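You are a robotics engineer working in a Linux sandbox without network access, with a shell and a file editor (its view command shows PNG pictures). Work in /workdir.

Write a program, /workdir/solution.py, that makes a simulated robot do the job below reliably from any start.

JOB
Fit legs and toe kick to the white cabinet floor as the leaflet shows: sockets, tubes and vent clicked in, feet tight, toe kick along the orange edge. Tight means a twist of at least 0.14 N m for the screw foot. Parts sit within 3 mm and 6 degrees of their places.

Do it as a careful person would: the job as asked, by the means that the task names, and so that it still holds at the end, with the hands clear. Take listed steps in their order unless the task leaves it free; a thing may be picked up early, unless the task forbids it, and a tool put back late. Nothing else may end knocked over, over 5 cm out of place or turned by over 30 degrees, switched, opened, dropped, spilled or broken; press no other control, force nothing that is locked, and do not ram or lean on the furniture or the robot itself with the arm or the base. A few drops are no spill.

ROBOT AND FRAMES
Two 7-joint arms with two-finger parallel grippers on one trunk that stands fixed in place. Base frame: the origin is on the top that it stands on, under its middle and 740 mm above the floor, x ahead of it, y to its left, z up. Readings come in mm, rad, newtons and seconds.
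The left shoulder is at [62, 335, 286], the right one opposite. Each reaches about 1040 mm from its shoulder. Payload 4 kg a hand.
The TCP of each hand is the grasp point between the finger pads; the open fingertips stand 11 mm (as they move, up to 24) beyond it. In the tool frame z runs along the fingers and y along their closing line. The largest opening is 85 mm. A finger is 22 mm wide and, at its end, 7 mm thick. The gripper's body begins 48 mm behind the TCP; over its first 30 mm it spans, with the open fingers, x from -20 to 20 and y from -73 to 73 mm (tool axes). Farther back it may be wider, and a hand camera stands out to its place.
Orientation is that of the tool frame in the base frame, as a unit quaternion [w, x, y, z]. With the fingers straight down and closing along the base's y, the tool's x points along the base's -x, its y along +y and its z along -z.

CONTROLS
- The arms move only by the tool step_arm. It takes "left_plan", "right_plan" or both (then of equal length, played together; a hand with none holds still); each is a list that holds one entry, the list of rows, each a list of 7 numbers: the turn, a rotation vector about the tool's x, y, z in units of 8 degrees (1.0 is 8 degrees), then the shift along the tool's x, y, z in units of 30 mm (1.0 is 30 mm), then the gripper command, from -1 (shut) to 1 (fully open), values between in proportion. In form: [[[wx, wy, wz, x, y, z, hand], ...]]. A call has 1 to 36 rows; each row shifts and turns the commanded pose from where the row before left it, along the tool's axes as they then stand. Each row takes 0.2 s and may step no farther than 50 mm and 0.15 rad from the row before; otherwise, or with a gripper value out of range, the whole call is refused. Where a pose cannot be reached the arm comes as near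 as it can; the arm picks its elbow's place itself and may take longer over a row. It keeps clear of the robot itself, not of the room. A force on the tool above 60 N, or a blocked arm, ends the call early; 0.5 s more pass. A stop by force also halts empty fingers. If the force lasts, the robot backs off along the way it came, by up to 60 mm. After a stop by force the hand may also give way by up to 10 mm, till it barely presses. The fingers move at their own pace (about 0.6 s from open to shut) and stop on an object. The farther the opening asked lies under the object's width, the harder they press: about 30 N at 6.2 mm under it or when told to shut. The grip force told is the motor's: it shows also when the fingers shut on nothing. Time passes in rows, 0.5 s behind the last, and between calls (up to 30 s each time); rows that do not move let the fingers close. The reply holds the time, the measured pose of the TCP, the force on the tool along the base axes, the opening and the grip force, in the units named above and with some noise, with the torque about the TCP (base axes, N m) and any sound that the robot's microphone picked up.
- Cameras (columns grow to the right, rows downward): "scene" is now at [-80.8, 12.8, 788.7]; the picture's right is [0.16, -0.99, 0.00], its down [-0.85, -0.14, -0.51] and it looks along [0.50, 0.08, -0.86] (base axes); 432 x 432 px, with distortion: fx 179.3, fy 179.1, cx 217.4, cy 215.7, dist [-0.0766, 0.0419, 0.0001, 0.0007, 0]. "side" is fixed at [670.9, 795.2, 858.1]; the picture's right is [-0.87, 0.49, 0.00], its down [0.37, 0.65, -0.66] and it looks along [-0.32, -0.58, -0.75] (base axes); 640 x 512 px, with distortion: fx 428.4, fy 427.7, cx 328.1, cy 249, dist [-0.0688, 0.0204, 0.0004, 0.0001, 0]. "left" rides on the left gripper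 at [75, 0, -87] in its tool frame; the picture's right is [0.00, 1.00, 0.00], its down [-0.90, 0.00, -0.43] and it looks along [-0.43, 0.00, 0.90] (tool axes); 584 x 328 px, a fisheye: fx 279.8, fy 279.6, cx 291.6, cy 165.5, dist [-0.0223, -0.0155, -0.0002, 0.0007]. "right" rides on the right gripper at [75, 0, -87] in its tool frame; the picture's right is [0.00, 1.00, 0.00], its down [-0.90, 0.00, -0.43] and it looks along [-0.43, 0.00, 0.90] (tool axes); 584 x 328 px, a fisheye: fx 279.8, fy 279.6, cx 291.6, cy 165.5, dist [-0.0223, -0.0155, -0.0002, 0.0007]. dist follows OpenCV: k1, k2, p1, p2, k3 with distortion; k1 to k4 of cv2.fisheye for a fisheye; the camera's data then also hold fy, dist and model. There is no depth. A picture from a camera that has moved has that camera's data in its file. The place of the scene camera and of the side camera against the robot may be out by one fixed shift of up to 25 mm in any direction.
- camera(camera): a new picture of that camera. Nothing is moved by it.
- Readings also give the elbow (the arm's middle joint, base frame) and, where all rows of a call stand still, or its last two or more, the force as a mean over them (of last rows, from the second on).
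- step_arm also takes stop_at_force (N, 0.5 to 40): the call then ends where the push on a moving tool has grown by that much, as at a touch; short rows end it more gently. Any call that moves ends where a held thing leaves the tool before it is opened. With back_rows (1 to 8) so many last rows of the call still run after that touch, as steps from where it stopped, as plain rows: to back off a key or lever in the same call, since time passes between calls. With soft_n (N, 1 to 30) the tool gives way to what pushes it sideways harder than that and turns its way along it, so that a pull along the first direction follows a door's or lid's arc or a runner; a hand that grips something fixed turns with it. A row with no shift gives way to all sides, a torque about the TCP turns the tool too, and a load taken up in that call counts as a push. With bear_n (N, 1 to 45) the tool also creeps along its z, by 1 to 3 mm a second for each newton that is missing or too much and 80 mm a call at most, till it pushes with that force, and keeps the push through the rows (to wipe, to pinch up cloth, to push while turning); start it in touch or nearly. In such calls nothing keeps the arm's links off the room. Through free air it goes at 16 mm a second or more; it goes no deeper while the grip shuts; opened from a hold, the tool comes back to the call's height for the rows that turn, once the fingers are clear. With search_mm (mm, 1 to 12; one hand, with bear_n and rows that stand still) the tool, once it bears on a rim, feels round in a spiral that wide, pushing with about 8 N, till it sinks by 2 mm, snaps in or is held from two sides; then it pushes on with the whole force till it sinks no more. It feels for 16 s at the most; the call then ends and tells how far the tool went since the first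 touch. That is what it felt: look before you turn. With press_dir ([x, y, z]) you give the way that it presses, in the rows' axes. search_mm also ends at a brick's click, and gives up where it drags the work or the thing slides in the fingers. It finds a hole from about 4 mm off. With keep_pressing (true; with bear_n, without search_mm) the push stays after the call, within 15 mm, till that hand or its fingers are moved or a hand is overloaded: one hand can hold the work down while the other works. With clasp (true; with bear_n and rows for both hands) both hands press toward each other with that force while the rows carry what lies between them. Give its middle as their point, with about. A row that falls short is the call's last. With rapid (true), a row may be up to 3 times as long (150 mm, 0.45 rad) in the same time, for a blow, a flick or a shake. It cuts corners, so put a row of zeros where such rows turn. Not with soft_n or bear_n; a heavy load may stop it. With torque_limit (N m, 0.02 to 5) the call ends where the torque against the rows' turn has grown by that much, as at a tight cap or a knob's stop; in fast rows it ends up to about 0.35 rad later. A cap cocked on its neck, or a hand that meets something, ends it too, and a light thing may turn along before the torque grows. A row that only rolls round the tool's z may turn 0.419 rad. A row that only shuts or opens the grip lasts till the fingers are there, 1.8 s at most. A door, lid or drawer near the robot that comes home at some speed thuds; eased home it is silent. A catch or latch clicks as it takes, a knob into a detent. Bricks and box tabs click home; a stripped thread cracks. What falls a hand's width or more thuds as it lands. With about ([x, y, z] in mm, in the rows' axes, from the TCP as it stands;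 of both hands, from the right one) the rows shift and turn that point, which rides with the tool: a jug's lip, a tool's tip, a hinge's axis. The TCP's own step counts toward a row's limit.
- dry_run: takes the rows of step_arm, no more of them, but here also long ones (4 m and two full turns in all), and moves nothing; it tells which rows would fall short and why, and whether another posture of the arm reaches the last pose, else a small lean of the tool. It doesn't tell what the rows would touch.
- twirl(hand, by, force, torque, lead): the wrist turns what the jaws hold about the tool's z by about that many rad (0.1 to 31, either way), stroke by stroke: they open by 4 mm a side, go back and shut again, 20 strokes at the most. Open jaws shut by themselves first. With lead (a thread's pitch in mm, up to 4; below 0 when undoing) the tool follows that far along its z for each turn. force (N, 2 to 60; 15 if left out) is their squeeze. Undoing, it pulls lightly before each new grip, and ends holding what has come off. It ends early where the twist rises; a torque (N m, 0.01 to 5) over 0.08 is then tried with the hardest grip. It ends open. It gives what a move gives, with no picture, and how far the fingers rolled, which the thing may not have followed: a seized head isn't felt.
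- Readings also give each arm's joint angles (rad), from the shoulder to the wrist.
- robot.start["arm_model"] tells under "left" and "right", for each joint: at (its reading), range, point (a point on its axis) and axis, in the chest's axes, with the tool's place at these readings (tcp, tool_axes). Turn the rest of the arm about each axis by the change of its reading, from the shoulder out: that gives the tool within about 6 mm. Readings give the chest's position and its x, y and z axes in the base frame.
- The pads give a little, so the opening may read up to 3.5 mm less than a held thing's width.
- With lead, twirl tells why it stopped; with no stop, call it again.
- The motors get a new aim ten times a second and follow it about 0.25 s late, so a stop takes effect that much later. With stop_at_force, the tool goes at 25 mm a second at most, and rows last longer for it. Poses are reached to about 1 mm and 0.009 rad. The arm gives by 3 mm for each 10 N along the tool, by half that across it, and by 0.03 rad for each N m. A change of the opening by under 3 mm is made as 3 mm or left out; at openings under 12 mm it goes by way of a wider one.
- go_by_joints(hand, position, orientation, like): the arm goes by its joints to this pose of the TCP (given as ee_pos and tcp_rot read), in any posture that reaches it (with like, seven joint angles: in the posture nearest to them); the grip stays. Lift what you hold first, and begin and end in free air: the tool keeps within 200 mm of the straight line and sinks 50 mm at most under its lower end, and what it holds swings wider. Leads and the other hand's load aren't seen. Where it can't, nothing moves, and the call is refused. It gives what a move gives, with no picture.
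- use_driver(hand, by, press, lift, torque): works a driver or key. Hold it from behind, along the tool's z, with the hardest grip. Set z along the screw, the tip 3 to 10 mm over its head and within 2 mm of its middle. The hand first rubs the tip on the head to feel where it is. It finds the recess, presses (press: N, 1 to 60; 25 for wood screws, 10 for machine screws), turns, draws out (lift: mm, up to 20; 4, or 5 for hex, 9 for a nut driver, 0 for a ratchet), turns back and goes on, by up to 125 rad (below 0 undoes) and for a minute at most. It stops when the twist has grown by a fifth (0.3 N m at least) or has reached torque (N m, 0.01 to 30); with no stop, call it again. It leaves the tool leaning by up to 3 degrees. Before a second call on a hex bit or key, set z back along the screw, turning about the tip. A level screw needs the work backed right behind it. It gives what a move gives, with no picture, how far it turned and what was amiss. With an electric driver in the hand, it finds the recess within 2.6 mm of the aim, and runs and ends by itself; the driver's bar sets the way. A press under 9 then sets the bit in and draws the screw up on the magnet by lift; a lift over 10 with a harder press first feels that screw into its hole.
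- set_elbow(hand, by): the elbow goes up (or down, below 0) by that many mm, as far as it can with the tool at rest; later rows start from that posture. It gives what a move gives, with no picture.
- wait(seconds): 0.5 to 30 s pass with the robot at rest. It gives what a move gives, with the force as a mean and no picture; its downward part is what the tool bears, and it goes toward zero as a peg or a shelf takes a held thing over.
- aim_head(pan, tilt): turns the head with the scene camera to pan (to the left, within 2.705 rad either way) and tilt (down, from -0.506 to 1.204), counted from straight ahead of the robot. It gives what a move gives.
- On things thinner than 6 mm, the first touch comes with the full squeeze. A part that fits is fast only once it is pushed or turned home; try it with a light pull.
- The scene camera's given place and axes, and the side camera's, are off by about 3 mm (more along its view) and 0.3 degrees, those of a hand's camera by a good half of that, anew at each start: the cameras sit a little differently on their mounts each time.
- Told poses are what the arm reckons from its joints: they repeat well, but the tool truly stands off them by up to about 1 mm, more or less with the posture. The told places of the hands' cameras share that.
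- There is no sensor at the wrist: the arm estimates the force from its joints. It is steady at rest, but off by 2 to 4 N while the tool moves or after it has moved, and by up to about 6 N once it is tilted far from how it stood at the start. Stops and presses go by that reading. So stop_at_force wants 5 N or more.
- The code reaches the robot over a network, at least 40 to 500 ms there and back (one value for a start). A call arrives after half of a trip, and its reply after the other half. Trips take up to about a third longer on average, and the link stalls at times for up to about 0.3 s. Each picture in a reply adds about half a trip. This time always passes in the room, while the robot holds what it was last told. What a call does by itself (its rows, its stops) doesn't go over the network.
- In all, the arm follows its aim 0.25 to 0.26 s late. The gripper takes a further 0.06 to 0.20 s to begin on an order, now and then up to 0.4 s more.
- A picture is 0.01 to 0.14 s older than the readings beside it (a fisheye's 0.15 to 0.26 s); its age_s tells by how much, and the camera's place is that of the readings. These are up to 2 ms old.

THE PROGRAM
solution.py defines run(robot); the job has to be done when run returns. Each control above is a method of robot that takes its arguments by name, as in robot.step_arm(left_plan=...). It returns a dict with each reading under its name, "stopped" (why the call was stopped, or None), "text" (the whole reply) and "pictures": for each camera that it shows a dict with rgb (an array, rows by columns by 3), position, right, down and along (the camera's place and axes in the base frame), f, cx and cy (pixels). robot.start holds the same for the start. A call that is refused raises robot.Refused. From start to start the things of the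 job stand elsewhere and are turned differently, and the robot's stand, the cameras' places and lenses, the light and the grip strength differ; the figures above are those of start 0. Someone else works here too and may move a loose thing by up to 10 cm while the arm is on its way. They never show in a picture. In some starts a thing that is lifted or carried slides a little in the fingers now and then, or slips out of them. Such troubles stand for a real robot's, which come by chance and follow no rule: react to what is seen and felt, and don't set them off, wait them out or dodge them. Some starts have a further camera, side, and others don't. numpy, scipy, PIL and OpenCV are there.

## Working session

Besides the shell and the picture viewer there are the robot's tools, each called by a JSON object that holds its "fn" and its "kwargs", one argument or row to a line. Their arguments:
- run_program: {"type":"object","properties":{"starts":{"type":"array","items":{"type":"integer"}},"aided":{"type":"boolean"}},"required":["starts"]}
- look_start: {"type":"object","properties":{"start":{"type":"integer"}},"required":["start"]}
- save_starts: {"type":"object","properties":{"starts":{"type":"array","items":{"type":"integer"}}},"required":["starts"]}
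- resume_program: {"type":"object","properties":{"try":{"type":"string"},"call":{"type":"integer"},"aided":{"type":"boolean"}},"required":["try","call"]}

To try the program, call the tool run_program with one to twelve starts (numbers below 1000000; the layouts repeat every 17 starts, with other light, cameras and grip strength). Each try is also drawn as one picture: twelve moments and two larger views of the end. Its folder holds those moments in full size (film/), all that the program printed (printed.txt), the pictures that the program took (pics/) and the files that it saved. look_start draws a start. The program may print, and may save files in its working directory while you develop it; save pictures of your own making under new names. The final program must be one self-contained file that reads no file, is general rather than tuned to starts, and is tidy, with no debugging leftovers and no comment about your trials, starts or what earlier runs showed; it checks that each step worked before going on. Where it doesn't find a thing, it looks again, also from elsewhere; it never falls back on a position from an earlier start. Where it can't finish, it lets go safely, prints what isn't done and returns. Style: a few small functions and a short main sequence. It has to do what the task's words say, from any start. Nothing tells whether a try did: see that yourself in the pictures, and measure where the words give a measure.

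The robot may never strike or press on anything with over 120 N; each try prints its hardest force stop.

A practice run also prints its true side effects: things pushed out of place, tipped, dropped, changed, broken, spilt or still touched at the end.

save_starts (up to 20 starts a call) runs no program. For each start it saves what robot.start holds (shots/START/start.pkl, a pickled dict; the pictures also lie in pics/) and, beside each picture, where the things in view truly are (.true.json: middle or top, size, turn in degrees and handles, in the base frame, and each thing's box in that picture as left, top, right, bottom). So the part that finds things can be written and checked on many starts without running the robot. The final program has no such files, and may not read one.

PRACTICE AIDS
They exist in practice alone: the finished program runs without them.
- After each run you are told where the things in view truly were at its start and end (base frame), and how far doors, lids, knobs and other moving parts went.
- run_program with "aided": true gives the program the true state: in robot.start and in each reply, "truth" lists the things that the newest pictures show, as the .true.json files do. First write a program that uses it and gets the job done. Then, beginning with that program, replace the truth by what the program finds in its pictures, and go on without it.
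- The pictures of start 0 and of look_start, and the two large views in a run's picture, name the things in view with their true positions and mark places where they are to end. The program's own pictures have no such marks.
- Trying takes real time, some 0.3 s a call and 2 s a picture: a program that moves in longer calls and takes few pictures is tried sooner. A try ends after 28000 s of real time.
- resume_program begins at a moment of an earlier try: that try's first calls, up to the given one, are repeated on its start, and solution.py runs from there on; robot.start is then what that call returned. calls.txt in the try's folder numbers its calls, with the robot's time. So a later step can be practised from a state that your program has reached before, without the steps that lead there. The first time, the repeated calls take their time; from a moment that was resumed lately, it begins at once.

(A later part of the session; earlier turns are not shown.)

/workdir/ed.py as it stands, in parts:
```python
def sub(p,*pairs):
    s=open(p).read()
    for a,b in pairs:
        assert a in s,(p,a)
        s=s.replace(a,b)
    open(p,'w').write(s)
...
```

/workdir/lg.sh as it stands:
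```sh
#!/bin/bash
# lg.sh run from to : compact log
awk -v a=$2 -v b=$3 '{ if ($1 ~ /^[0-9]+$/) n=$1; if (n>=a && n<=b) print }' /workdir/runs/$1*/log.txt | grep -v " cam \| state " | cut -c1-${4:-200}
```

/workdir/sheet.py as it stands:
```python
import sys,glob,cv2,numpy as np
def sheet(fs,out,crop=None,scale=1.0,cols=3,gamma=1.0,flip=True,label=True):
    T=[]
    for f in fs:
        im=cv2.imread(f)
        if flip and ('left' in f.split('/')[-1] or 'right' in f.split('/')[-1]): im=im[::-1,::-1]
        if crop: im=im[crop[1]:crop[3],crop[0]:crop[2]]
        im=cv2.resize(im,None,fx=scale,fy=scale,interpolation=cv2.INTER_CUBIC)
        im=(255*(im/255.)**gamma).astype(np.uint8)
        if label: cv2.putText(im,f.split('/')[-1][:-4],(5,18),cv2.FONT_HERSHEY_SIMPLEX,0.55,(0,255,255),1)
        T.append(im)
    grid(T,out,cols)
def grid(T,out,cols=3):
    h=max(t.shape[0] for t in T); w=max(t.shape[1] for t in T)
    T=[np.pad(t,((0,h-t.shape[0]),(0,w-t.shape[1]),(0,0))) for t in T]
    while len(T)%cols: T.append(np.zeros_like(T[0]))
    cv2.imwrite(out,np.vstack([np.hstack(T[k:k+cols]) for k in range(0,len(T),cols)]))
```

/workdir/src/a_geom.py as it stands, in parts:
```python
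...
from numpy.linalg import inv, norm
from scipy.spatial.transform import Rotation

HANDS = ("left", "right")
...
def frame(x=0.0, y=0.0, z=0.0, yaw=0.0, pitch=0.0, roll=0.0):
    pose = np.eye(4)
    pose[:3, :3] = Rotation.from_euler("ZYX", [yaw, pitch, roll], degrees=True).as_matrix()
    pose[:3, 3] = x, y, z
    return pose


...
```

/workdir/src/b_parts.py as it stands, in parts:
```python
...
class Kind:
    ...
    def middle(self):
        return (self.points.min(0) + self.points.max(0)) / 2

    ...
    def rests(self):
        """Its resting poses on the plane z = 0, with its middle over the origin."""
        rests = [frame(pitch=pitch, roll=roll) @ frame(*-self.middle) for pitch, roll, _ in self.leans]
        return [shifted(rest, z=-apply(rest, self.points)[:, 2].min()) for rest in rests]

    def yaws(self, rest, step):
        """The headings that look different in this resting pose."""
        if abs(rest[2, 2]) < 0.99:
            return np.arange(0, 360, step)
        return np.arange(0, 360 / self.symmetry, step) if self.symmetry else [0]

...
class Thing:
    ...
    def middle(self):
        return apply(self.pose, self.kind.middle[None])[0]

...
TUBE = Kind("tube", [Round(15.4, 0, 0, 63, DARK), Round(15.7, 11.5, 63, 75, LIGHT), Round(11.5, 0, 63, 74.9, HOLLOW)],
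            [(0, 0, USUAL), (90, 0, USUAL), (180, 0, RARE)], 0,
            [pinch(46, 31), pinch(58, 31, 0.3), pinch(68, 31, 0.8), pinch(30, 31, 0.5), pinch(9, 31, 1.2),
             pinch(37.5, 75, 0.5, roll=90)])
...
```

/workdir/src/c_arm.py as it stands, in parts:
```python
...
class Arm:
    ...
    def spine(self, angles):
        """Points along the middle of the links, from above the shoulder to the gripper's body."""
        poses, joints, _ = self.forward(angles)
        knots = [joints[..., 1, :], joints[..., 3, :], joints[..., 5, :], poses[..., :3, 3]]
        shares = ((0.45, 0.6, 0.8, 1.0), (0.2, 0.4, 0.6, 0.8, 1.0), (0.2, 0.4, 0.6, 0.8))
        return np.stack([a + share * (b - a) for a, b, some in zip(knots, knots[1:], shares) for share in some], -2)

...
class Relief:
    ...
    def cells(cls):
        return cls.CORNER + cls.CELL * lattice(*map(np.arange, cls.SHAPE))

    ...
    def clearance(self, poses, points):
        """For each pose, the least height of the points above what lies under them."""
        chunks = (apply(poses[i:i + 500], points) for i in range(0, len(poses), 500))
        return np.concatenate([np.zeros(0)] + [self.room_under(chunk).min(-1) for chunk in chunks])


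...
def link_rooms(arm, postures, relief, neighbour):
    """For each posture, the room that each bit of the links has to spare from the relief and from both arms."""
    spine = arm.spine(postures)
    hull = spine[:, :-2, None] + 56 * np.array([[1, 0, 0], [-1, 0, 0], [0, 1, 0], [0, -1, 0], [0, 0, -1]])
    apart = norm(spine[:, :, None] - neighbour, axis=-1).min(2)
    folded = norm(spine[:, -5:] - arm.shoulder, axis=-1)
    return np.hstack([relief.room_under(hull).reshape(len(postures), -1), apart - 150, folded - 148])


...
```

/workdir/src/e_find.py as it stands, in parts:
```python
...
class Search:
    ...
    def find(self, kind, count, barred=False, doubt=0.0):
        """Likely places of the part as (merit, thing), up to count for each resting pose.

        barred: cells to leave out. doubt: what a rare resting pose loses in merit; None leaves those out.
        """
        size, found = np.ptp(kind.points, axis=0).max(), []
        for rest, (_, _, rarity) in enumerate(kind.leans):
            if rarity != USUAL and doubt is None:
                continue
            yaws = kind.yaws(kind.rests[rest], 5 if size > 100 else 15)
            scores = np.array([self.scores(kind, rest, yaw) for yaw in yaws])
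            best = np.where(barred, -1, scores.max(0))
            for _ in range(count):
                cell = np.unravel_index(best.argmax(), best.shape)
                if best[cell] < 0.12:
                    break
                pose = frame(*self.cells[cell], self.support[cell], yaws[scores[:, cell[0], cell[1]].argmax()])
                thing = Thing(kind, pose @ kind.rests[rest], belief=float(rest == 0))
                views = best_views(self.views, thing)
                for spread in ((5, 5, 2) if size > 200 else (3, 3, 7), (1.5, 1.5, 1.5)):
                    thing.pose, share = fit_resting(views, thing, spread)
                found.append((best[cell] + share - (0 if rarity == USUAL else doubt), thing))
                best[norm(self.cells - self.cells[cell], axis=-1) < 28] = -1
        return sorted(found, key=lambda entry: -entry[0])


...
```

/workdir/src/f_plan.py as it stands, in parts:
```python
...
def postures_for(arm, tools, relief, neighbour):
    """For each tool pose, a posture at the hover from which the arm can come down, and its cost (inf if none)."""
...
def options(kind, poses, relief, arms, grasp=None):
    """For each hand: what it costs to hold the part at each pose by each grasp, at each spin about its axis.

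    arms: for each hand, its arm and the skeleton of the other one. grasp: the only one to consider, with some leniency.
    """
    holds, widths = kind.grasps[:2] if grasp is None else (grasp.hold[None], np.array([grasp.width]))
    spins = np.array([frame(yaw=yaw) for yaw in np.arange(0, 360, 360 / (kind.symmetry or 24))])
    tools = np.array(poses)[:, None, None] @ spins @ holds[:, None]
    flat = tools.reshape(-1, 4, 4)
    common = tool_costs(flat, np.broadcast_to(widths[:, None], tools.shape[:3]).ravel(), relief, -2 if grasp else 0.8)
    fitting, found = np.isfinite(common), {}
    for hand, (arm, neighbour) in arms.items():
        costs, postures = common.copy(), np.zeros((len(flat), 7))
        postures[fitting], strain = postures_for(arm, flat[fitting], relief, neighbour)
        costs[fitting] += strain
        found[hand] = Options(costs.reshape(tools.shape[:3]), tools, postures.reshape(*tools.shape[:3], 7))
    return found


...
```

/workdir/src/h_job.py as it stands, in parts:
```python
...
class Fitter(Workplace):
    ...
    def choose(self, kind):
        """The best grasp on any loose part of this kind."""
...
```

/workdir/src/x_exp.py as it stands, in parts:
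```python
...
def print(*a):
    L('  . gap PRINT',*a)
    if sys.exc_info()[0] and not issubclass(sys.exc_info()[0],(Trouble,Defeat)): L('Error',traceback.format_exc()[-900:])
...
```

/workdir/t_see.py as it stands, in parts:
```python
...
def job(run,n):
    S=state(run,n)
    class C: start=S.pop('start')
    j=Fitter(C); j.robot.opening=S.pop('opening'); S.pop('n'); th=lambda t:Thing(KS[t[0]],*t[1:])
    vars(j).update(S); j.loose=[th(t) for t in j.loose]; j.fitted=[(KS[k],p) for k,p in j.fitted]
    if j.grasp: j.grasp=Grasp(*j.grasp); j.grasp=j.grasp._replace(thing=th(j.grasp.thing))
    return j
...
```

```bash
cd /workdir; wc -c runs/033_start108/printed.txt; grep -h -B3 -A6 "found no way" runs/033_start102/log.txt | cut -c1-260 | head -50; grep -c "found no way" runs/026*/log.txt; grep -h "REFUSED" runs/026*/log.txt | cut -c1-200 | head -5;  grep -h "REFUSED" runs/033*/log.txt | cut -c1-200 | head -5; cat t_see.py
```

```text
0 runs/033_start108/printed.txt
  . state 345
  . destination tube(443.9,29.4,62.0) yaw58.1 up1.00 final=True q(0.3,0.5,-0.1,2.2,1.4,-0.5,-0.7) 
346 880 go_b r (340.3,133.1,224.6) F(-1,-1,3) w30.7  
347 go_by_joints REFUSED it found no way there; nothing moved (0.34,0.52,-0.10,2.16,1.40,-0.52,-0.67)
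  !! TROUBLE it found no way there; nothing moved
348 884 go_b r (451.5,94.1,146.6) F(-1,-0,2) w30.7  
349 go_by_joints REFUSED it found no way there; nothing moved (0.34,0.52,-0.10,2.16,1.40,-0.52,-0.67)
  !! TROUBLE it found no way there; nothing moved
350 886 go_b r (457.8,56.9,134.4) F(-1,-1,2) w30.7  
351 888 go_b r (440.2,19.4,151.6) F(-0,-2,2) w30.7  
353 cam right
  . fit_resting 0.76 d(-0.3,0.5,-0.0) cabinet floor(357.8,138.3,9.0) yaw13.1 up1.00 T(0.8,-0.7,0.0) y-77.0 t0 
  . fit_resting 0.76 d(-0.3,0.5,-0.0) cabinet floor(357.8,138.4,9.0) yaw13.1 up1.00 T(0.8,-0.6,0.0) y-77.0 t0 
  . hover tube(444.0,29.4,132.2) yaw57.8 up1.00 T(0.0,-0.6,-0.8) y-138.0 t0
--
  . state 512
  . destination vent(624.0,-80.0,60.5) yaw-0.0 up0.00 final=False q(1.0,0.9,-0.0,1.7,1.8,0.8,-2.5) [6s]
513 1634 go_b l (554.8,503.2,146.1) F(-1,-3,-4) w38.0  
514 go_by_joints REFUSED it found no way there; nothing moved (-0.38,0.59,-0.27,2.03,1.36,0.78,0.99)
  !! TROUBLE it found no way there; nothing moved
515 1638 go_b l (506.9,536.9,101.5) F(-0,0,-3) w38.0  
516 1641 go_b l (486.4,588.7,131.6) F(2,-2,-1) w38.0  
517 1646 go_b l (524.2,603.5,359.2) F(-0,-4,1) w38.0  
518 1651 go_b l (607.8,-80.2,458.9) F(1,-1,-3) w38.0  
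519 1655 go_b l (607.6,-80.6,139.0) F(1,-1,-3) w38.0  
521 cam left
runs/026_start11/log.txt:4
runs/026_start14/log.txt:6
runs/026_start15/log.txt:6
runs/026_start16/log.txt:2
runs/026_start34/log.txt:4
runs/026_start38/log.txt:2
runs/026_start39/log.txt:42
runs/026_start43/log.txt:0
runs/026_start46/log.txt:2
runs/026_start64/log.txt:0
runs/026_start8/log.txt:4
runs/026_start91/log.txt:6
585 go_by_joints REFUSED it found no way there; nothing moved (0.36,0.68,0.00,1.63,-0.32,1.84,2.87)
610 go_by_joints REFUSED it found no way there; nothing moved (1.16,0.38,-0.01,1.81,0.21,1.44,-2.80)
268 go_by_joints REFUSED it found no way there; nothing moved (0.26,0.54,0.03,2.13,-1.08,1.25,-0.48)
269 go_by_joints REFUSED it found no way there; nothing moved (0.66,0.58,-0.35,2.04,-1.39,0.29,0.22)
494 go_by_joints REFUSED it found no way there; nothing moved (0.81,1.13,0.21,0.24,0.05,1.82,0.35)
347 go_by_joints REFUSED it found no way there; nothing moved (0.34,0.52,-0.10,2.16,1.40,-0.52,-0.67)
349 go_by_joints REFUSED it found no way there; nothing moved (0.34,0.52,-0.10,2.16,1.40,-0.52,-0.67)
514 go_by_joints REFUSED it found no way there; nothing moved (-0.38,0.59,-0.27,2.03,1.36,0.78,0.99)
223 go_by_joints REFUSED it found no way there; nothing moved (0.31,0.68,0.01,1.78,-0.38,1.41,-0.33)
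507 go_by_joints REFUSED it found no way there; nothing moved (0.70,1.00,0.00,1.10,-1.30,1.52,2.11)
from dev import *
import zlib
def state(run,n):
    S=pickle.loads(zlib.decompress(open(glob.glob(f'runs/{run}*/state_{n}.pk')[0],'rb').read()))
    if 'corrections' in S:
        M=np.eye(4); M[:3,:3]=Rotation.from_matrix(np.array([[0,1,0],[-0.9034,0,-0.4288],[-0.4288,0,0.9034]]).T).as_matrix(); M=shifted(frame(pitch=-0.09)@M,75.07,0,-87.28)
        S['mounts']={h:M@c for h,c in S.pop('corrections').items()}
    return S
def view(run,n,S=None,width=85):
    f=[f for f in glob.glob(f'runs/{run}*/pics/{n:03d}_*.png') if 'left' in f or 'right' in f][0]
    v=loadview(f,width)
    if S: v.pose=v.pose@S['corrections'][v.hand]; v.lay_panel(S['panel'])
    return v
KS=[PANEL,SOCKET,CLIP,TUBE,FOOT,BOARD,VENT]
def job(run,n):
    S=state(run,n)
    class C: start=S.pop('start')
    j=Fitter(C); j.robot.opening=S.pop('opening'); S.pop('n'); th=lambda t:Thing(KS[t[0]],*t[1:])
    vars(j).update(S); j.loose=[th(t) for t in j.loose]; j.fitted=[(KS[k],p) for k,p in j.fitted]
    if j.grasp: j.grasp=Grasp(*j.grasp); j.grasp=j.grasp._replace(thing=th(j.grasp.thing))
    return j
def relief_img(j,x0,x1,y0,y1,s=3):
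    H=j.relief().heights; a=((np.array([[x0,y0],[x1,y1]])-Relief.CORNER)/2).astype(int)
    h=H[a[0,0]:a[1,0],a[0,1]:a[1,1]][::-1,::-1]
    return cv2.resize(cv2.applyColorMap(np.clip(h*3,0,255).astype(np.uint8),cv2.COLORMAP_TURBO),None,fx=s,fy=s,interpolation=0)
def ortho(views,x0,x1,y0,y1,z,s=1.5):
    c=level_points(lattice(np.arange(x1,x0,-1/s),np.arange(y1,y0,-1/s)),z); out=0; W=1e-9
    for v in views:
        d=norm(v.eye-c,axis=-1); px=v.project(c); w=((v.eye[2]-z)/d)**24*(400/d)**2*sample(v.free,px)
        out=out+w[...,None]*sample(v.picture['rgb'],px); W=W+w[...,None]
    return (255*(out/W/255)**0.7).astype(np.uint8)[...,::-1].copy()
def held_view(run,n):
    """view for log call n, with the robot's readings, and the job state before it"""
    cams=pickle.load(open(glob.glob(f'runs/{run}*/cams.pk')[0],'rb')); R=cams[n]
    ns=sorted(int(f.split('_')[-1][:-3]) for f in glob.glob(f'runs/{run}*/state_*.pk'))
    j=job(run,max(k for k in ns if k<n)); j.robot.reading={**j.robot.reading,**R}
    fs=sorted(glob.glob(f'runs/{run}*/pics/*_left.json')+glob.glob(f'runs/{run}*/pics/*_right.json'))
    fs=[f for f in fs if '/000_' not in f and 'true' not in f]
    f=sorted(fs,key=lambda f:int(f.split('/')[-1].split('_')[0]))[sorted(cams).index(n)-len(cams)]
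    c=json.load(open(f)); c['rgb']=cv2.imread(f[:-4]+'png')[...,::-1].copy(); h='left' if 'left' in f else 'right'
    v=View(c,h,j.robot.pose(h)@j.mounts[h],robot_clouds(j.robot),j.panel); v.tool=j.robot.pose(h)
    later=[k for k in ns if k>=n]; v.after=job(run,later[0]) if later else None
    return v,j
```

```bash
cd /workdir; head -20 dev.py; cat > t_108.py <<'EOF'
from t_see import *
import resource,time
j=job('033_start108',233)
print([(t.kind.name,t.middle.round()) for t in j.loose])
t=time.time(); g=j.choose(TUBE); print(g.cost,g.hand,g.thing.middle,g.drag,time.time()-t, resource.getrusage(resource.RUSAGE_SELF).ru_maxrss/1e3)
EOF
timeout 500 python3 t_108.py; ls -la --time-style=full-iso runs/033_start108/ | head -30; ls -la --time-style=full-iso runs/033_start10[79]/calls.txt
```

```text
import os,json,glob,re,sys,pickle,numpy as np,cv2
src=''.join(open(f).read() for f in sorted(glob.glob('/workdir/src/[a-h]_*.py')))
open('/workdir/core.py','w').write(src)
from core import *
np.set_printoptions(precision=2,suppress=True,linewidth=170)
CAM=np.eye(4); CAM[:3,:3]=np.array([[0,1,0],[-0.9034,0,-0.4288],[-0.4288,0,0.9034]]).T; CAM[:3,3]=75,0,-87
def loadview(f,width=85):
    c=json.load(open(f[:-4]+'.json')); c['rgb']=cv2.imread(f)[...,::-1].copy()
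    v=View(c,'left' if 'left' in f else 'right',told_pose(c),[],None); v.tool=v.pose@inv(CAM); v.name=f
    v.hidden=[apply(v.tool,c) for c in finger_clouds(width)]+[s.skin(20) for s in MAST]+[Round(50,0,0,345,ROBOT,60,y).skin(30) for y in (-330,330)]
    return v
def overlay(v,items,half=None,scale=4,gamma=0.7,mask=True,centre=None,dots=True):
    im=(255*(v.picture['rgb'][...,::-1]/255.)**gamma).astype(np.uint8)
    k,p=items[0]; uv=v.project(apply(p,k.points)); c=(uv.min(0)+uv.max(0))/2 if centre is None else np.array(centre)
    if half is None: half=int(np.ptp(uv,axis=0).max()/2+12); scale=200/half
    M=np.array([[scale,0,scale*(half-c[0])],[0,scale,scale*(half-c[1])]],float); n=int(2*half*scale)
    o=cv2.warpAffine(im,M,(n,n),flags=cv2.INTER_CUBIC)
    if mask:
        m=cv2.warpAffine(v.free,M,(n,n)); cs,_=cv2.findContours((m>0.5).astype(np.uint8),cv2.RETR_LIST,cv2.CHAIN_APPROX_NONE); cv2.drawContours(o,cs,-1,(255,128,0),1)
    for k,p in items if dots else []:
[('tube', array([  54., -408.,   16.])), ('vent', array([481., 154.,  10.])), ('tube', array([ 130., -227.,   16.])), ('foot', array([ 572., -224.,   22.])), ('tube', array([ 425., -493.,   16.])), ('foot', array([ 675., -210.,   22.])), ('foot', array([ 374., -408.,   22.])), ('foot', array([ 302., -324.,   22.])), ('toe kick', array([ 478., -267.,   48.]))]
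3.4961849398318945 left [ 129.71 -227.45   15.7 ] None 48.644503593444824 571.944
total 1804
drwxr-xr-x  4 agent agent    4096 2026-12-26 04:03:20.786163607 +0000 .
drwxr-xr-x 95 agent agent    4096 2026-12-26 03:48:19.642120526 +0000 ..
-rw-r--r--  1 agent agent    4547 1970-01-01 00:00:00.000000000 +0000 calls.txt
drwxr-xr-x  2 agent agent    4096 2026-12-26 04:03:19.466163544 +0000 film
-rw-r--r--  1 agent agent 1340321 1970-01-01 00:00:00.000000000 +0000 film.png
-rw-r--r--  1 agent agent   19905 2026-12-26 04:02:08.654160158 +0000 log.txt
drwxr-xr-x  2 agent agent    4096 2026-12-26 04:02:08.495164469 +0000 pics
-rw-r--r--  1 agent agent       0 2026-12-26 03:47:34.385254226 +0000 printed.txt
-rw-r--r--  1 agent agent  105969 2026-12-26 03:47:34.029580386 +0000 solution.py
-rw-r--r--  1 agent agent   19524 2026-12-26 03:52:35.950132779 +0000 state_108.pk
-rw-r--r--  1 agent agent   19197 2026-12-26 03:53:08.146134319 +0000 state_119.pk
-rw-r--r--  1 agent agent   19469 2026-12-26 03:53:23.306135043 +0000 state_128.pk
-rw-r--r--  1 agent agent   19163 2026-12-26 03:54:04.098136994 +0000 state_144.pk
-rw-r--r--  1 agent agent   19426 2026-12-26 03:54:22.546137875 +0000 state_155.pk
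-rw-r--r--  1 agent agent   19105 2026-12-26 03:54:47.562139071 +0000 state_167.pk
-rw-r--r--  1 agent agent   19389 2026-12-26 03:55:00.814139705 +0000 state_176.pk
-rw-r--r--  1 agent agent   19049 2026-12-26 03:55:21.058140673 +0000 state_188.pk
-rw-r--r--  1 agent agent   19354 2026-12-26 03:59:00.814151178 +0000 state_197.pk
-rw-r--r--  1 agent agent   19163 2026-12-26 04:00:31.314155505 +0000 state_206.pk
-rw-r--r--  1 agent agent   19373 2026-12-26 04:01:16.066157644 +0000 state_216.pk
-rw-r--r--  1 agent agent   18992 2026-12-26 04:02:08.654160158 +0000 state_233.pk
-rw-r--r--  1 agent agent   19016 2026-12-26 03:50:47.266127584 +0000 state_56.pk
-rw-r--r--  1 agent agent   19349 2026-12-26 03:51:05.038128433 +0000 state_65.pk
-rw-r--r--  1 agent agent   19244 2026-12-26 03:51:29.282129592 +0000 state_76.pk
-rw-r--r--  1 agent agent   19542 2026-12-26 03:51:47.486130463 +0000 state_85.pk
-rw-r--r--  1 agent agent   19238 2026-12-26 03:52:13.146131689 +0000 state_96.pk
-rw-r--r-- 1 agent agent 12134 1970-01-01 00:00:00.000000000 +0000 runs/033_start107/calls.txt
-rw-r--r-- 1 agent agent  9919 1970-01-01 00:00:00.000000000 +0000 runs/033_start109/calls.txt
```

```bash
cd /workdir; cat > /tmp/e.py <<'EOF'
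import sys; sys.path.insert(0,'/workdir')
from ed import *
sub('src/a_geom.py',("from scipy.spatial.transform import Rotation\n","from scipy.spatial.distance import cdist\nfrom scipy.spatial.transform import Rotation\n"))
sub('src/c_arm.py',
 ("apart = norm(spine[:, :, None] - neighbour, axis=-1).min(2)","apart = cdist(spine.reshape(-1, 3), neighbour).min(1).reshape(spine.shape[:2])"),
 ("poses[i:i + 500], points) for i in range(0, len(poses), 500)","poses[i:i + 100], points) for i in range(0, len(poses), 100)"))
sub('src/f_plan.py',
 ("    fitting, found = np.isfinite(common), {}\n","    fitting, found = np.flatnonzero(np.isfinite(common)), {}\n"),
 ('''        postures[fitting], strain = postures_for(arm, flat[fitting], relief, neighbour)
        costs[fitting] += strain
''','''        for some in np.array_split(fitting, 1 + len(fitting) // 3000):
            postures[some], strain = postures_for(arm, flat[some], relief, neighbour)
            costs[some] += strain
'''))
sub('src/e_find.py',
 ('''            yaws = kind.yaws(kind.rests[rest], 5 if size > 100 else 15)
            scores = np.array([self.scores(kind, rest, yaw) for yaw in yaws])
            best = np.where(barred, -1, scores.max(0))
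''','''            best, headings = np.full(self.support.shape, -1.0), np.zeros(self.support.shape)
            for yaw in kind.yaws(kind.rests[rest], 5 if size > 100 else 15):
                scores = np.where(barred, -1, self.scores(kind, rest, yaw))
                best, headings = np.maximum(best, scores), np.where(scores > best, yaw, headings)
'''),
 ('''                pose = frame(*self.cells[cell], self.support[cell], yaws[scores[:, cell[0], cell[1]].argmax()])
''','''                pose = frame(*self.cells[cell], self.support[cell], headings[cell])
'''))
EOF
python3 /tmp/e.py; python3 t_mem.py choose & sleep 1; python3 t_mem.py survey; wait; ls runs/033_start103/film | head -30; ls start0 start0/pics
```

```text
import 82.264064
job 112.369664
views 147.116032
panel 225.845248 261.128
16
40.9794282913208 267.534336 281.148 {'reach': 0, 'scores': 69, 'fit': 45, 'find': 104, 'bare_cells': 99, 'take_stock': 62}
import 82.116608
job 112.263168
3.4961849398318945
59.74445819854736 116.38784 211.808 {'reach': 8, 'clearance': 9, 'tool_costs': 23, 'link_rooms': 9, 'postures_for': 10, 'options': 106, 'choose': 109}
00_0s.png
01_49s.png
02_118s.png
03_173s.png
04_252s.png
05_350s.png
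06_493s.png
07_684s.png
08_1000s.png
09_1204s.png
10_1429s.png
11_1587s.png
start0:
pics

start0/pics:
000_left.json
000_left.png
000_right.json
000_right.png
000_scene.json
000_scene.png
000_side.json
000_side.png
```

View /workdir/runs/033_start103/film.png

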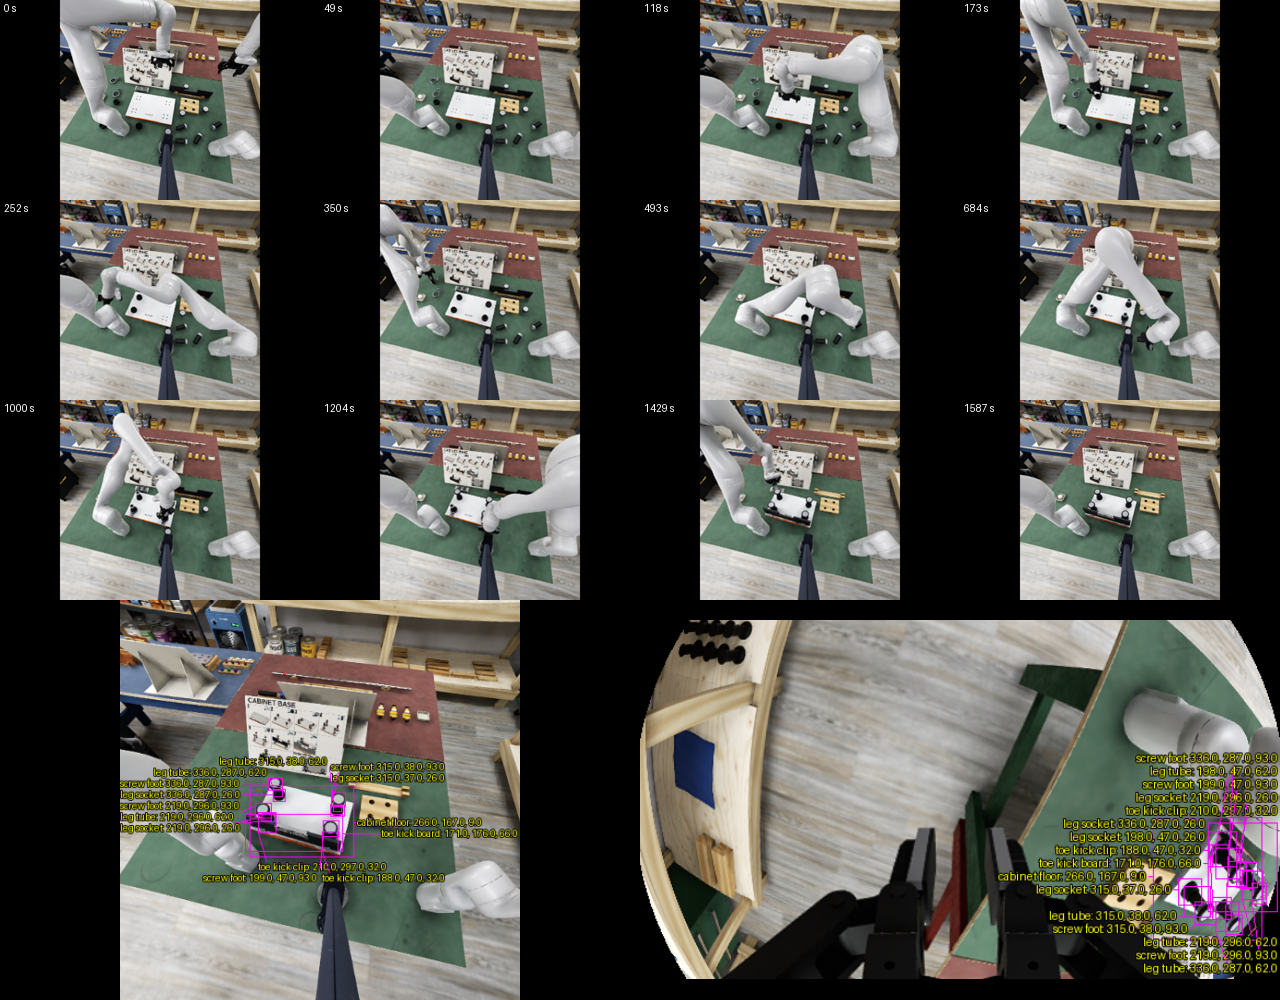

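```bash
cd /workdir; cat > ev.py <<'EOF'
import numpy as np,sys
def ev(name,panel,socks,clips,board):
    S=np.array(socks,float).reshape(-1,2); c=(S.sum(0)+np.array(panel[:2]))/(len(S)+1); a=np.radians(panel[2]+90)
    if np.cos(a)<0: a+=np.pi
    R=lambda a:np.array([[np.cos(a),-np.sin(a)],[np.sin(a),np.cos(a)]])
    loc=(S-c)@R(a); nom=np.sign(loc)*[59,125]
    a+=np.arctan2((nom[:,0]*loc[:,1]-nom[:,1]*loc[:,0]).sum(),(nom*loc).sum())
    f=lambda p:np.round((np.array(p,float).reshape(-1,2)-c)@R(a),1)
    b=f(board)[0]
    print(name,'yaw %.1f'%np.degrees(a),'sock err %.1f'%abs(f(S)-nom).max(),'clips',f(clips).tolist(),'board',b,'off %.1f'%np.hypot(b[0]+98,b[1]))
if __name__=='__main__':
    ev(102,(357,139,-77),(327,4,442,30,273,248,388,274),(318,2,263,245),(262,120))
    ev(103,(266,167,-95),(315,37,198,47,219,296,336,287),(210,297,188,47),(171,176))
    ev(104,(332,-9,-89),(394,-133,276,-136,389,117,271,114),(259,114,264,-136),(233,-12))
    ev(105,(340,-185,-91),(398,-311,283,-59,401,-61,280,-309),(269,-311,273,-60),(243,-185))
    ev(106,(274,171,-90),(333,46,215,46,334,296,217,296),(205,296,205,47),(176,170))
    ev(107,(323,21,-90),(266,-104,382,146,383,-104,264,145),(253,145,254,-105),(225,21))
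    ev(109,(339,111,-92),(284,238,278,-12,403,235,396,-15),(268,-12,274,238),(242,113))
    ev(110,(329,-79,-91),(269,-203,391,45,273,46,388,-205),(257,-204,262,46),(231,-79))
    ev(111,(332,155,-87),(268,277,386,283,280,27,398,33),(268,27,256,276),(233,150))
    ev(112,(314,149,-89),(257,23,254,273,372,275,375,25),(245,23,242,273),(214,149))
    ev(113,(316,117,-96),(272,248,362,-13,389,235,245,-1),(235,0,263,249),(221,128))
EOF
python3 ev.py
```

```text
102 yaw 12.5 sock err 0.3 clips [[-68.2, -125.2], [-69.2, 124.0]] board [-97.3   2.1] off 2.2
103 yaw -4.8 sock err 0.6 clips [[-67.5, 125.0], [-68.5, -126.0]] board [-96.2   1.2] off 2.2
104 yaw 1.2 sock err 0.4 clips [[-70.8, 124.9], [-71.0, -125.1]] board [-99.4  -0.5] off 1.5
105 yaw -0.7 sock err 0.2 clips [[-69.8, -126.9], [-69.0, 124.1]] board [-97.4  -1.3] off 1.4
106 yaw -0.3 sock err 0.8 clips [[-70.2, 124.7], [-69.0, -124.3]] board [-98.6  -1.5] off 1.6
107 yaw 0.3 sock err 0.7 clips [[-69.9, 124.6], [-70.3, -125.4]] board [-98.6   0.8] off 1.0
109 yaw -1.5 sock err 0.8 clips [[-68.8, -125.2], [-69.3, 124.9]] board [-98.   -0.9] off 0.9
110 yaw -0.8 sock err 0.7 clips [[-71.3, -125.8], [-69.7, 124.3]] board [-99.   -1.2] off 1.6
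111 yaw 2.8 sock err 0.3 clips [[-70.9, -124.7], [-70.8, 124.6]] board [-99.9  -0.2] off 1.9
112 yaw 0.7 sock err 0.2 clips [[-71.0, -125.1], [-70.8, 124.9]] board [-100.4    1.3] off 2.7
113 yaw -6.2 sock err 0.4 clips [[-68.7, -125.3], [-67.7, 125.2]] board [-96.4   0.4] off 1.6
```

```bash
cd /workdir; ./lg.sh 033_start110 412 496 190 | grep -v "cabinet floor" | head -120
```

```text
  . gap after foot(272.0,-205.7,93.0) yaw0.1 up1.00 T(3.0,-1.7,-1.0) y-19.0 t0
  . choose 0.3 right toe kick(515.7,-369.7,53.2) yaw0.0 up1.00 T(0.7,0.3,3.2) y-90.0 t0 fit=True w12 toolz(-0.00,0.00,-1.00) hold(0,0,53) 
414 1331 step r (269.0,-204.5,194.0) F(1,-1,-2) w21.6  
415 1337 go_b r (515.8,-369.8,132.3) F(0,-1,-0) w21.6  
  . fit_resting 0.82 d(-1.3,-3.1,-0.0) toe kick(514.4,-372.8,53.2) yaw-0.0 up1.00 T(-0.6,-2.8,3.2) y-90.0 t0 
418 1342 step r (513.5,-372.1,61.5) F(1,0,1) w21.6 stop=12 
419 1344 step r (514.8,-372.3,61.9) F(2,0,0) w12.1  
420 1347 step r (514.6,-372.8,131.7) F(2,-1,-4) w12.1  
  . fit_held 0.97 d(-1.9,0.7,2.7)(0.0,-0.6,0.0) toe kick(513.5,-371.5,119.6) yaw0.1 up1.00 T(-0.5,-1.5,-0.4) y-90.0 t0 
  . fit_held 0.98 d(-2.2,0.7,3.0)(-0.0,-0.8,0.0) toe kick(513.4,-371.2,119.3) yaw0.1 up1.00 T(-0.6,-1.2,-0.7) y-90.0 t0 
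  . destination toe kick(232.2,-80.8,65.7) yaw0.1 up1.00 final=True q(1.0,0.2,-0.0,2.2,0.0,0.7,-2.5) 
423 1353 go_b r (233.0,-82.6,256.8) F(0,-1,-1) w12.1  
424 1355 go_b r (232.7,-82.3,147.2) F(1,1,-2) w12.1  
  . fit_held 0.99 d(0.0,-0.2,6.6)(0.0,0.1,-0.0) toe kick(232.1,-81.0,129.4) yaw0.2 up1.00 T(-0.9,-1.0,0.4) y-90.0 t1 
  . fit_held 0.99 d(-0.2,-0.2,7.1)(0.0,0.2,-0.0) toe kick(232.1,-80.8,128.9) yaw0.2 up1.00 T(-0.9,-0.8,-0.1) y-90.0 t1 
  . hover toe kick(232.0,-81.0,136.1) yaw0.2 up1.00 T(-1.0,-1.0,7.1) y-90.0 t1
427 1361 step r (232.1,-80.0,104.2) F(1,-0,-3) w12.1 stop=9 
428 1365 step r (232.5,-78.9,84.9) F(1,-0,-1) w12.1 stop=9 stopp:row 13 (right): F
429 1367 step r (232.5,-79.2,84.6) F(0,-1,10) w12.1 bear=12 
  !! TROUBLE the toe kick does not go all the way down
  . gap slip_on (0.5,0.8,7.5) clicks 0
  . gap PRINT Trying again: the toe kick does not go all the way down.
430 1370 step r (232.1,-79.2,138.2) F(2,-0,-3) w12.1  
  . destination toe kick(231.4,-78.0,65.7) yaw179.0 up1.00 final=True q(1.0,0.2,-0.0,2.2,-0.0,0.7,0.6) 
431 1372 go_b r (232.3,-79.4,248.0) F(0,-1,-4) w12.1  
432 1382 go_b r (230.7,-76.3,196.8) F(1,0,-2) w12.1  
433 1384 go_b r (230.8,-77.1,146.6) F(0,-0,1) w12.1  
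  . fit_held 0.93 d(0.0,-0.2,6.5)(0.0,0.1,-0.0) toe kick(231.4,-78.2,128.9) yaw179.2 up1.00 T(0.4,-0.2,0.9) y89.0 t1 
  . fit_held 0.95 d(-0.2,-0.2,6.9)(0.0,0.0,-0.0) toe kick(231.4,-78.5,128.5) yaw179.2 up1.00 T(0.4,-0.5,0.5) y89.0 t1 
  . hover toe kick(231.6,-78.3,135.5) yaw179.2 up1.00 T(0.6,-0.3,7.5) y89.0 t1
436 1391 step r (230.8,-77.8,104.5) F(1,1,-2) w12.1 stop=9 
437 1394 step r (230.5,-77.0,85.1) F(1,-0,0) w12.1 stop=9 stopp:row 13 (right): F
438 1396 step r (231.2,-76.9,84.6) F(-0,0,10) w12.1 bear=12 
  !! TROUBLE the toe kick does not go all the way down
  . gap slip_on (0.2,0.6,7.5) clicks 0
  . gap PRINT Trying again: the toe kick does not go all the way down.
439 1399 step r (231.3,-77.0,138.7) F(-0,-0,-2) w12.1  
  . destination toe kick(231.2,-79.2,65.7) yaw179.5 up1.00 final=True q(1.0,0.2,-0.0,2.2,-0.0,0.7,0.6) 
440 1400 go_b r (230.7,-77.8,146.8) F(0,0,-2) w12.1  
  . fit_held 0.90 d(0.0,-0.3,6.4)(0.0,-0.4,-0.0) toe kick(231.1,-79.0,128.7) yaw179.5 up1.00 T(0.1,-0.0,0.7) y90.0 t1 
  . fit_held 0.91 d(-0.3,-0.3,6.8)(0.0,-0.5,-0.0) toe kick(231.1,-79.4,128.3) yaw179.5 up1.00 T(0.1,-0.4,0.3) y90.0 t1 
  . hover toe kick(231.4,-79.0,135.1) yaw179.5 up1.00 T(0.4,-0.0,7.1) y90.0 t1
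443 1407 step r (231.0,-77.8,104.2) F(1,-1,-1) w12.1 stop=9 
444 1410 step r (230.5,-77.1,84.5) F(2,0,-2) w12.1 stop=9 stopp:row 14 (right): F
445 1413 step r (231.5,-76.8,84.6) F(1,-1,9) w12.1 bear=12 
  !! TROUBLE the toe kick does not go all the way down
  . gap slip_on (0.9,0.1,7.5) clicks 0
  . gap PRINT Trying again: the toe kick does not go all the way down.
446 1416 step r (230.5,-77.5,138.0) F(0,-1,-3) w12.1  
  . destination toe kick(231.2,-78.5,65.7) yaw-0.6 up1.00 final=True q(1.0,0.2,-0.0,2.2,0.0,0.7,-2.6) 
447 1418 go_b r (229.7,-77.1,188.6) F(-1,0,-3) w12.1  
448 1427 go_b r (232.1,-79.7,257.0) F(2,-1,-1) w12.1  
449 1429 go_b r (231.9,-80.0,147.1) F(2,0,-2) w12.1  
  . fit_held 0.98 d(0.2,-0.2,6.7)(0.0,-0.3,-0.0) toe kick(231.4,-78.7,129.2) yaw-0.4 up1.00 T(-0.6,-0.7,0.2) y-90.0 t0 
  . fit_held 0.98 d(-0.3,-0.2,7.2)(0.0,-0.4,-0.0) toe kick(231.4,-78.2,128.7) yaw-0.4 up1.00 T(-0.6,-0.2,-0.3) y-90.0 t0 
  . hover toe kick(231.3,-78.6,135.9) yaw-0.4 up1.00 T(-0.7,-0.6,6.9) y-90.0 t0
452 1436 step r (231.5,-79.6,104.1) F(0,0,-2) w12.1 stop=9 
453 1439 step r (232.0,-78.0,84.7) F(2,-1,-2) w12.1 stop=9 stopp:row 13 (right): F
454 1441 step r (232.0,-77.9,84.5) F(0,-2,10) w12.1 bear=12 
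  !! TROUBLE the toe kick does not go all the way down
  . gap slip_on (0.3,1.0,7.4) clicks 0
  . gap PRINT Trying again: the toe kick does not go all the way down.
455 1444 step r (231.7,-78.1,136.8) F(0,0,-3) w12.1  
  . destination toe kick(231.1,-77.4,65.7) yaw-1.0 up1.00 final=True q(1.0,0.2,-0.0,2.2,0.0,0.7,-2.6) 
456 1446 go_b r (231.4,-78.9,147.2) F(2,0,-2) w12.1  
  . fit_held 0.98 d(0.1,-0.2,6.7)(0.0,-0.3,-0.0) toe kick(231.1,-77.8,128.7) yaw-1.0 up1.00 T(-0.9,-0.8,0.7) y-91.0 t0 
  . fit_held 0.99 d(-0.2,-0.2,7.1)(0.0,-0.4,-0.0) toe kick(231.1,-77.4,128.2) yaw-1.0 up1.00 T(-0.9,-0.4,0.2) y-91.0 t0 
  . hover toe kick(230.9,-77.6,135.4) yaw-1.0 up1.00 T(-1.1,-0.6,7.4) y-91.0 t0
459 1452 step r (231.6,-78.7,104.5) F(0,1,-2) w12.1 stop=9 
460 1456 step r (232.0,-78.7,84.8) F(1,-1,-2) w12.1 stop=9 stopp:row 13 (right): F
461 1458 step r (232.1,-78.4,84.6) F(0,-1,10) w12.1 bear=12 
  !! TROUBLE the toe kick does not go all the way down
  . gap slip_on (0.6,1.1,7.5) clicks 0
  . gap PRINT Trying again: the toe kick does not go all the way down.
462 1461 step r (231.9,-78.8,137.6) F(3,0,-3) w12.1  
  . destination toe kick(231.1,-78.0,65.7) yaw178.9 up1.00 final=True q(1.0,0.2,-0.0,2.2,-0.0,0.7,0.6) 
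463 1463 go_b r (232.0,-78.5,248.1) F(0,0,-3) w12.1  
464 1473 go_b r (230.5,-76.7,197.4) F(1,-0,-3) w12.1  
465 1475 go_b r (230.4,-77.3,146.5) F(0,0,-1) w12.1  
  . fit_held 0.92 d(0.1,-0.3,6.3)(0.0,-0.5,-0.0) toe kick(230.8,-78.4,129.2) yaw178.6 up1.00 T(0.8,0.6,1.2) y89.0 t0 
  . fit_held 0.93 d(-0.3,-0.3,6.8)(0.0,-0.6,-0.0) toe kick(230.8,-78.8,128.8) yaw178.6 up1.00 T(0.8,0.2,0.8) y89.0 t0 
  . hover toe kick(231.1,-78.4,135.6) yaw178.6 up1.00 T(1.1,0.6,7.6) y89.0 t0
468 1481 step r (230.7,-76.9,105.9) F(0,-0,1) w12.1 stop=9 
469 1485 step r (230.8,-78.5,84.5) F(1,0,-2) w12.1 stop=9 stopp:row 14 (right): F
470 1487 step r (231.0,-78.3,84.4) F(2,-1,10) w12.1 bear=12 
  !! TROUBLE the toe kick does not go all the way down
  . gap slip_on (0.5,-1.6,7.3) clicks 0
  . gap PRINT Trying again: the toe kick does not go all the way down.
471 1490 step r (231.0,-78.8,139.8) F(1,-1,-2) w12.1  
  . destination toe kick(231.1,-79.1,65.7) yaw179.5 up1.00 final=True q(1.0,0.2,-0.0,2.2,-0.0,0.7,0.6) 
472 1491 go_b r (230.0,-77.9,146.7) F(0,0,-3) w12.1  
  . fit_held 0.91 d(-0.3,-0.3,6.5)(0.0,0.3,-0.0) toe kick(230.5,-79.5,129.2) yaw179.5 up1.00 T(0.5,0.5,0.2) y90.0 t1 
  . fit_held 0.93 d(-0.5,-0.3,6.8)(0.0,0.3,-0.0) toe kick(230.5,-79.7,128.9) yaw179.5 up1.00 T(0.5,0.3,-0.1) y90.0 t1 
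  . hover toe kick(230.7,-79.3,135.7) yaw179.5 up1.00 T(0.7,0.7,6.7) y90.0 t1
475 1497 step r (231.0,-77.6,104.9) F(-1,-1,-2) w12.1 stop=9 
476 1501 step r (231.5,-77.8,84.4) F(-0,0,1) w12.1 stop=9 stopp:row 13 (right): F
477 1503 step r (231.5,-77.4,84.4) F(-2,-1,10) w12.1 bear=12 
  !! TROUBLE the toe kick does not go all the way down
  . gap slip_on (0.4,-0.3,7.3) clicks 0
  . gap PRINT Trying again: the toe kick does not go all the way down.
478 1506 step r (231.4,-77.5,139.2) F(1,0,-2) w12.1  
  . destination toe kick(231.6,-79.0,65.7) yaw-0.5 up1.00 final=True q(1.0,0.2,-0.0,2.2,0.0,0.7,-2.5) 
479 1508 go_b r (231.7,-76.9,189.6) F(2,0,-3) w12.1  
480 1518 go_b r (232.1,-80.7,256.8) F(0,-1,-3) w12.1  
481 1520 go_b r (232.2,-80.3,147.4) F(1,0,-2) w12.1  
  . fit_held 0.61 d(1.5,0.2,4.4)(-0.0,-0.5,0.0) toe kick(231.2,-80.6,131.4) yaw-0.3 up1.00 T(-0.8,-2.6,6.4) y-90.0 t1 
  . fit_held 0.98 d(-0.2,-0.2,10.8)(0.0,-0.1,-0.0) toe kick(231.6,-79.0,125.0) yaw-0.3 up1.00 T(-0.4,-1.0,-0.0) y-90.0 t1 
  . destination toe kick(231.6,-79.0,65.7) yaw-0.5 up1.00 final=True q(1.0,0.2,-0.0,2.2,0.0,0.8,-2.5) 
484 1522 go_b r (232.2,-79.8,157.7) F(1,-1,-2) w12.1  
  . fit_held 1.00 d(0.0,-0.0,0.0)(0.0,-0.0,-0.0) toe kick(231.6,-78.5,135.1) yaw-0.3 up1.00 T(-0.4,-0.5,0.1) y-90.0 t1 
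  . fit_held 1.00 d(0.0,-0.0,0.0)(0.0,-0.0,-0.0) toe kick(231.6,-78.5,135.1) yaw-0.3 up1.00 T(-0.4,-0.5,0.1) y-90.0 t1 
  . hover toe kick(231.6,-78.5,135.2) yaw-0.3 up1.00 T(-0.4,-0.5,0.2) y-90.0 t1
487 1529 step r (231.1,-79.7,115.6) F(1,-1,-1) w12.1 stop=9 
488 1533 step r (231.1,-79.6,88.9) F(1,-0,1) w12.1 stop=9 stopp:row 15 (right): F
  . gap slip_on (-0.5,-0.0,1.0) clicks 0
489 1534 step r (231.2,-79.6,88.4) F(0,-1,2) w22.4  
490 1536 step r (230.9,-79.2,158.7) F(1,-0,0) w22.4  
  . gap after toe kick(231.1,-77.7,65.7) yaw-1.0 up1.00 T(0.1,-0.7,-0.3) y-91.0 t0
493 1541 go_b r (185.9,-76.8,234.6) F(2,2,-2) w22.4 dq(-0.2,0.0,-0.2,-0.0,0.0,-0.0,0.0)  
  . measure_board gap measured (-98.6,0.4,21.7)  clip(-69.8,-126.2,32.0) y0 t0  clip(-69.2,123.8,32.0) y0 t0 board(-98.0,0.3,66.0) y0 t0 [8s]
```

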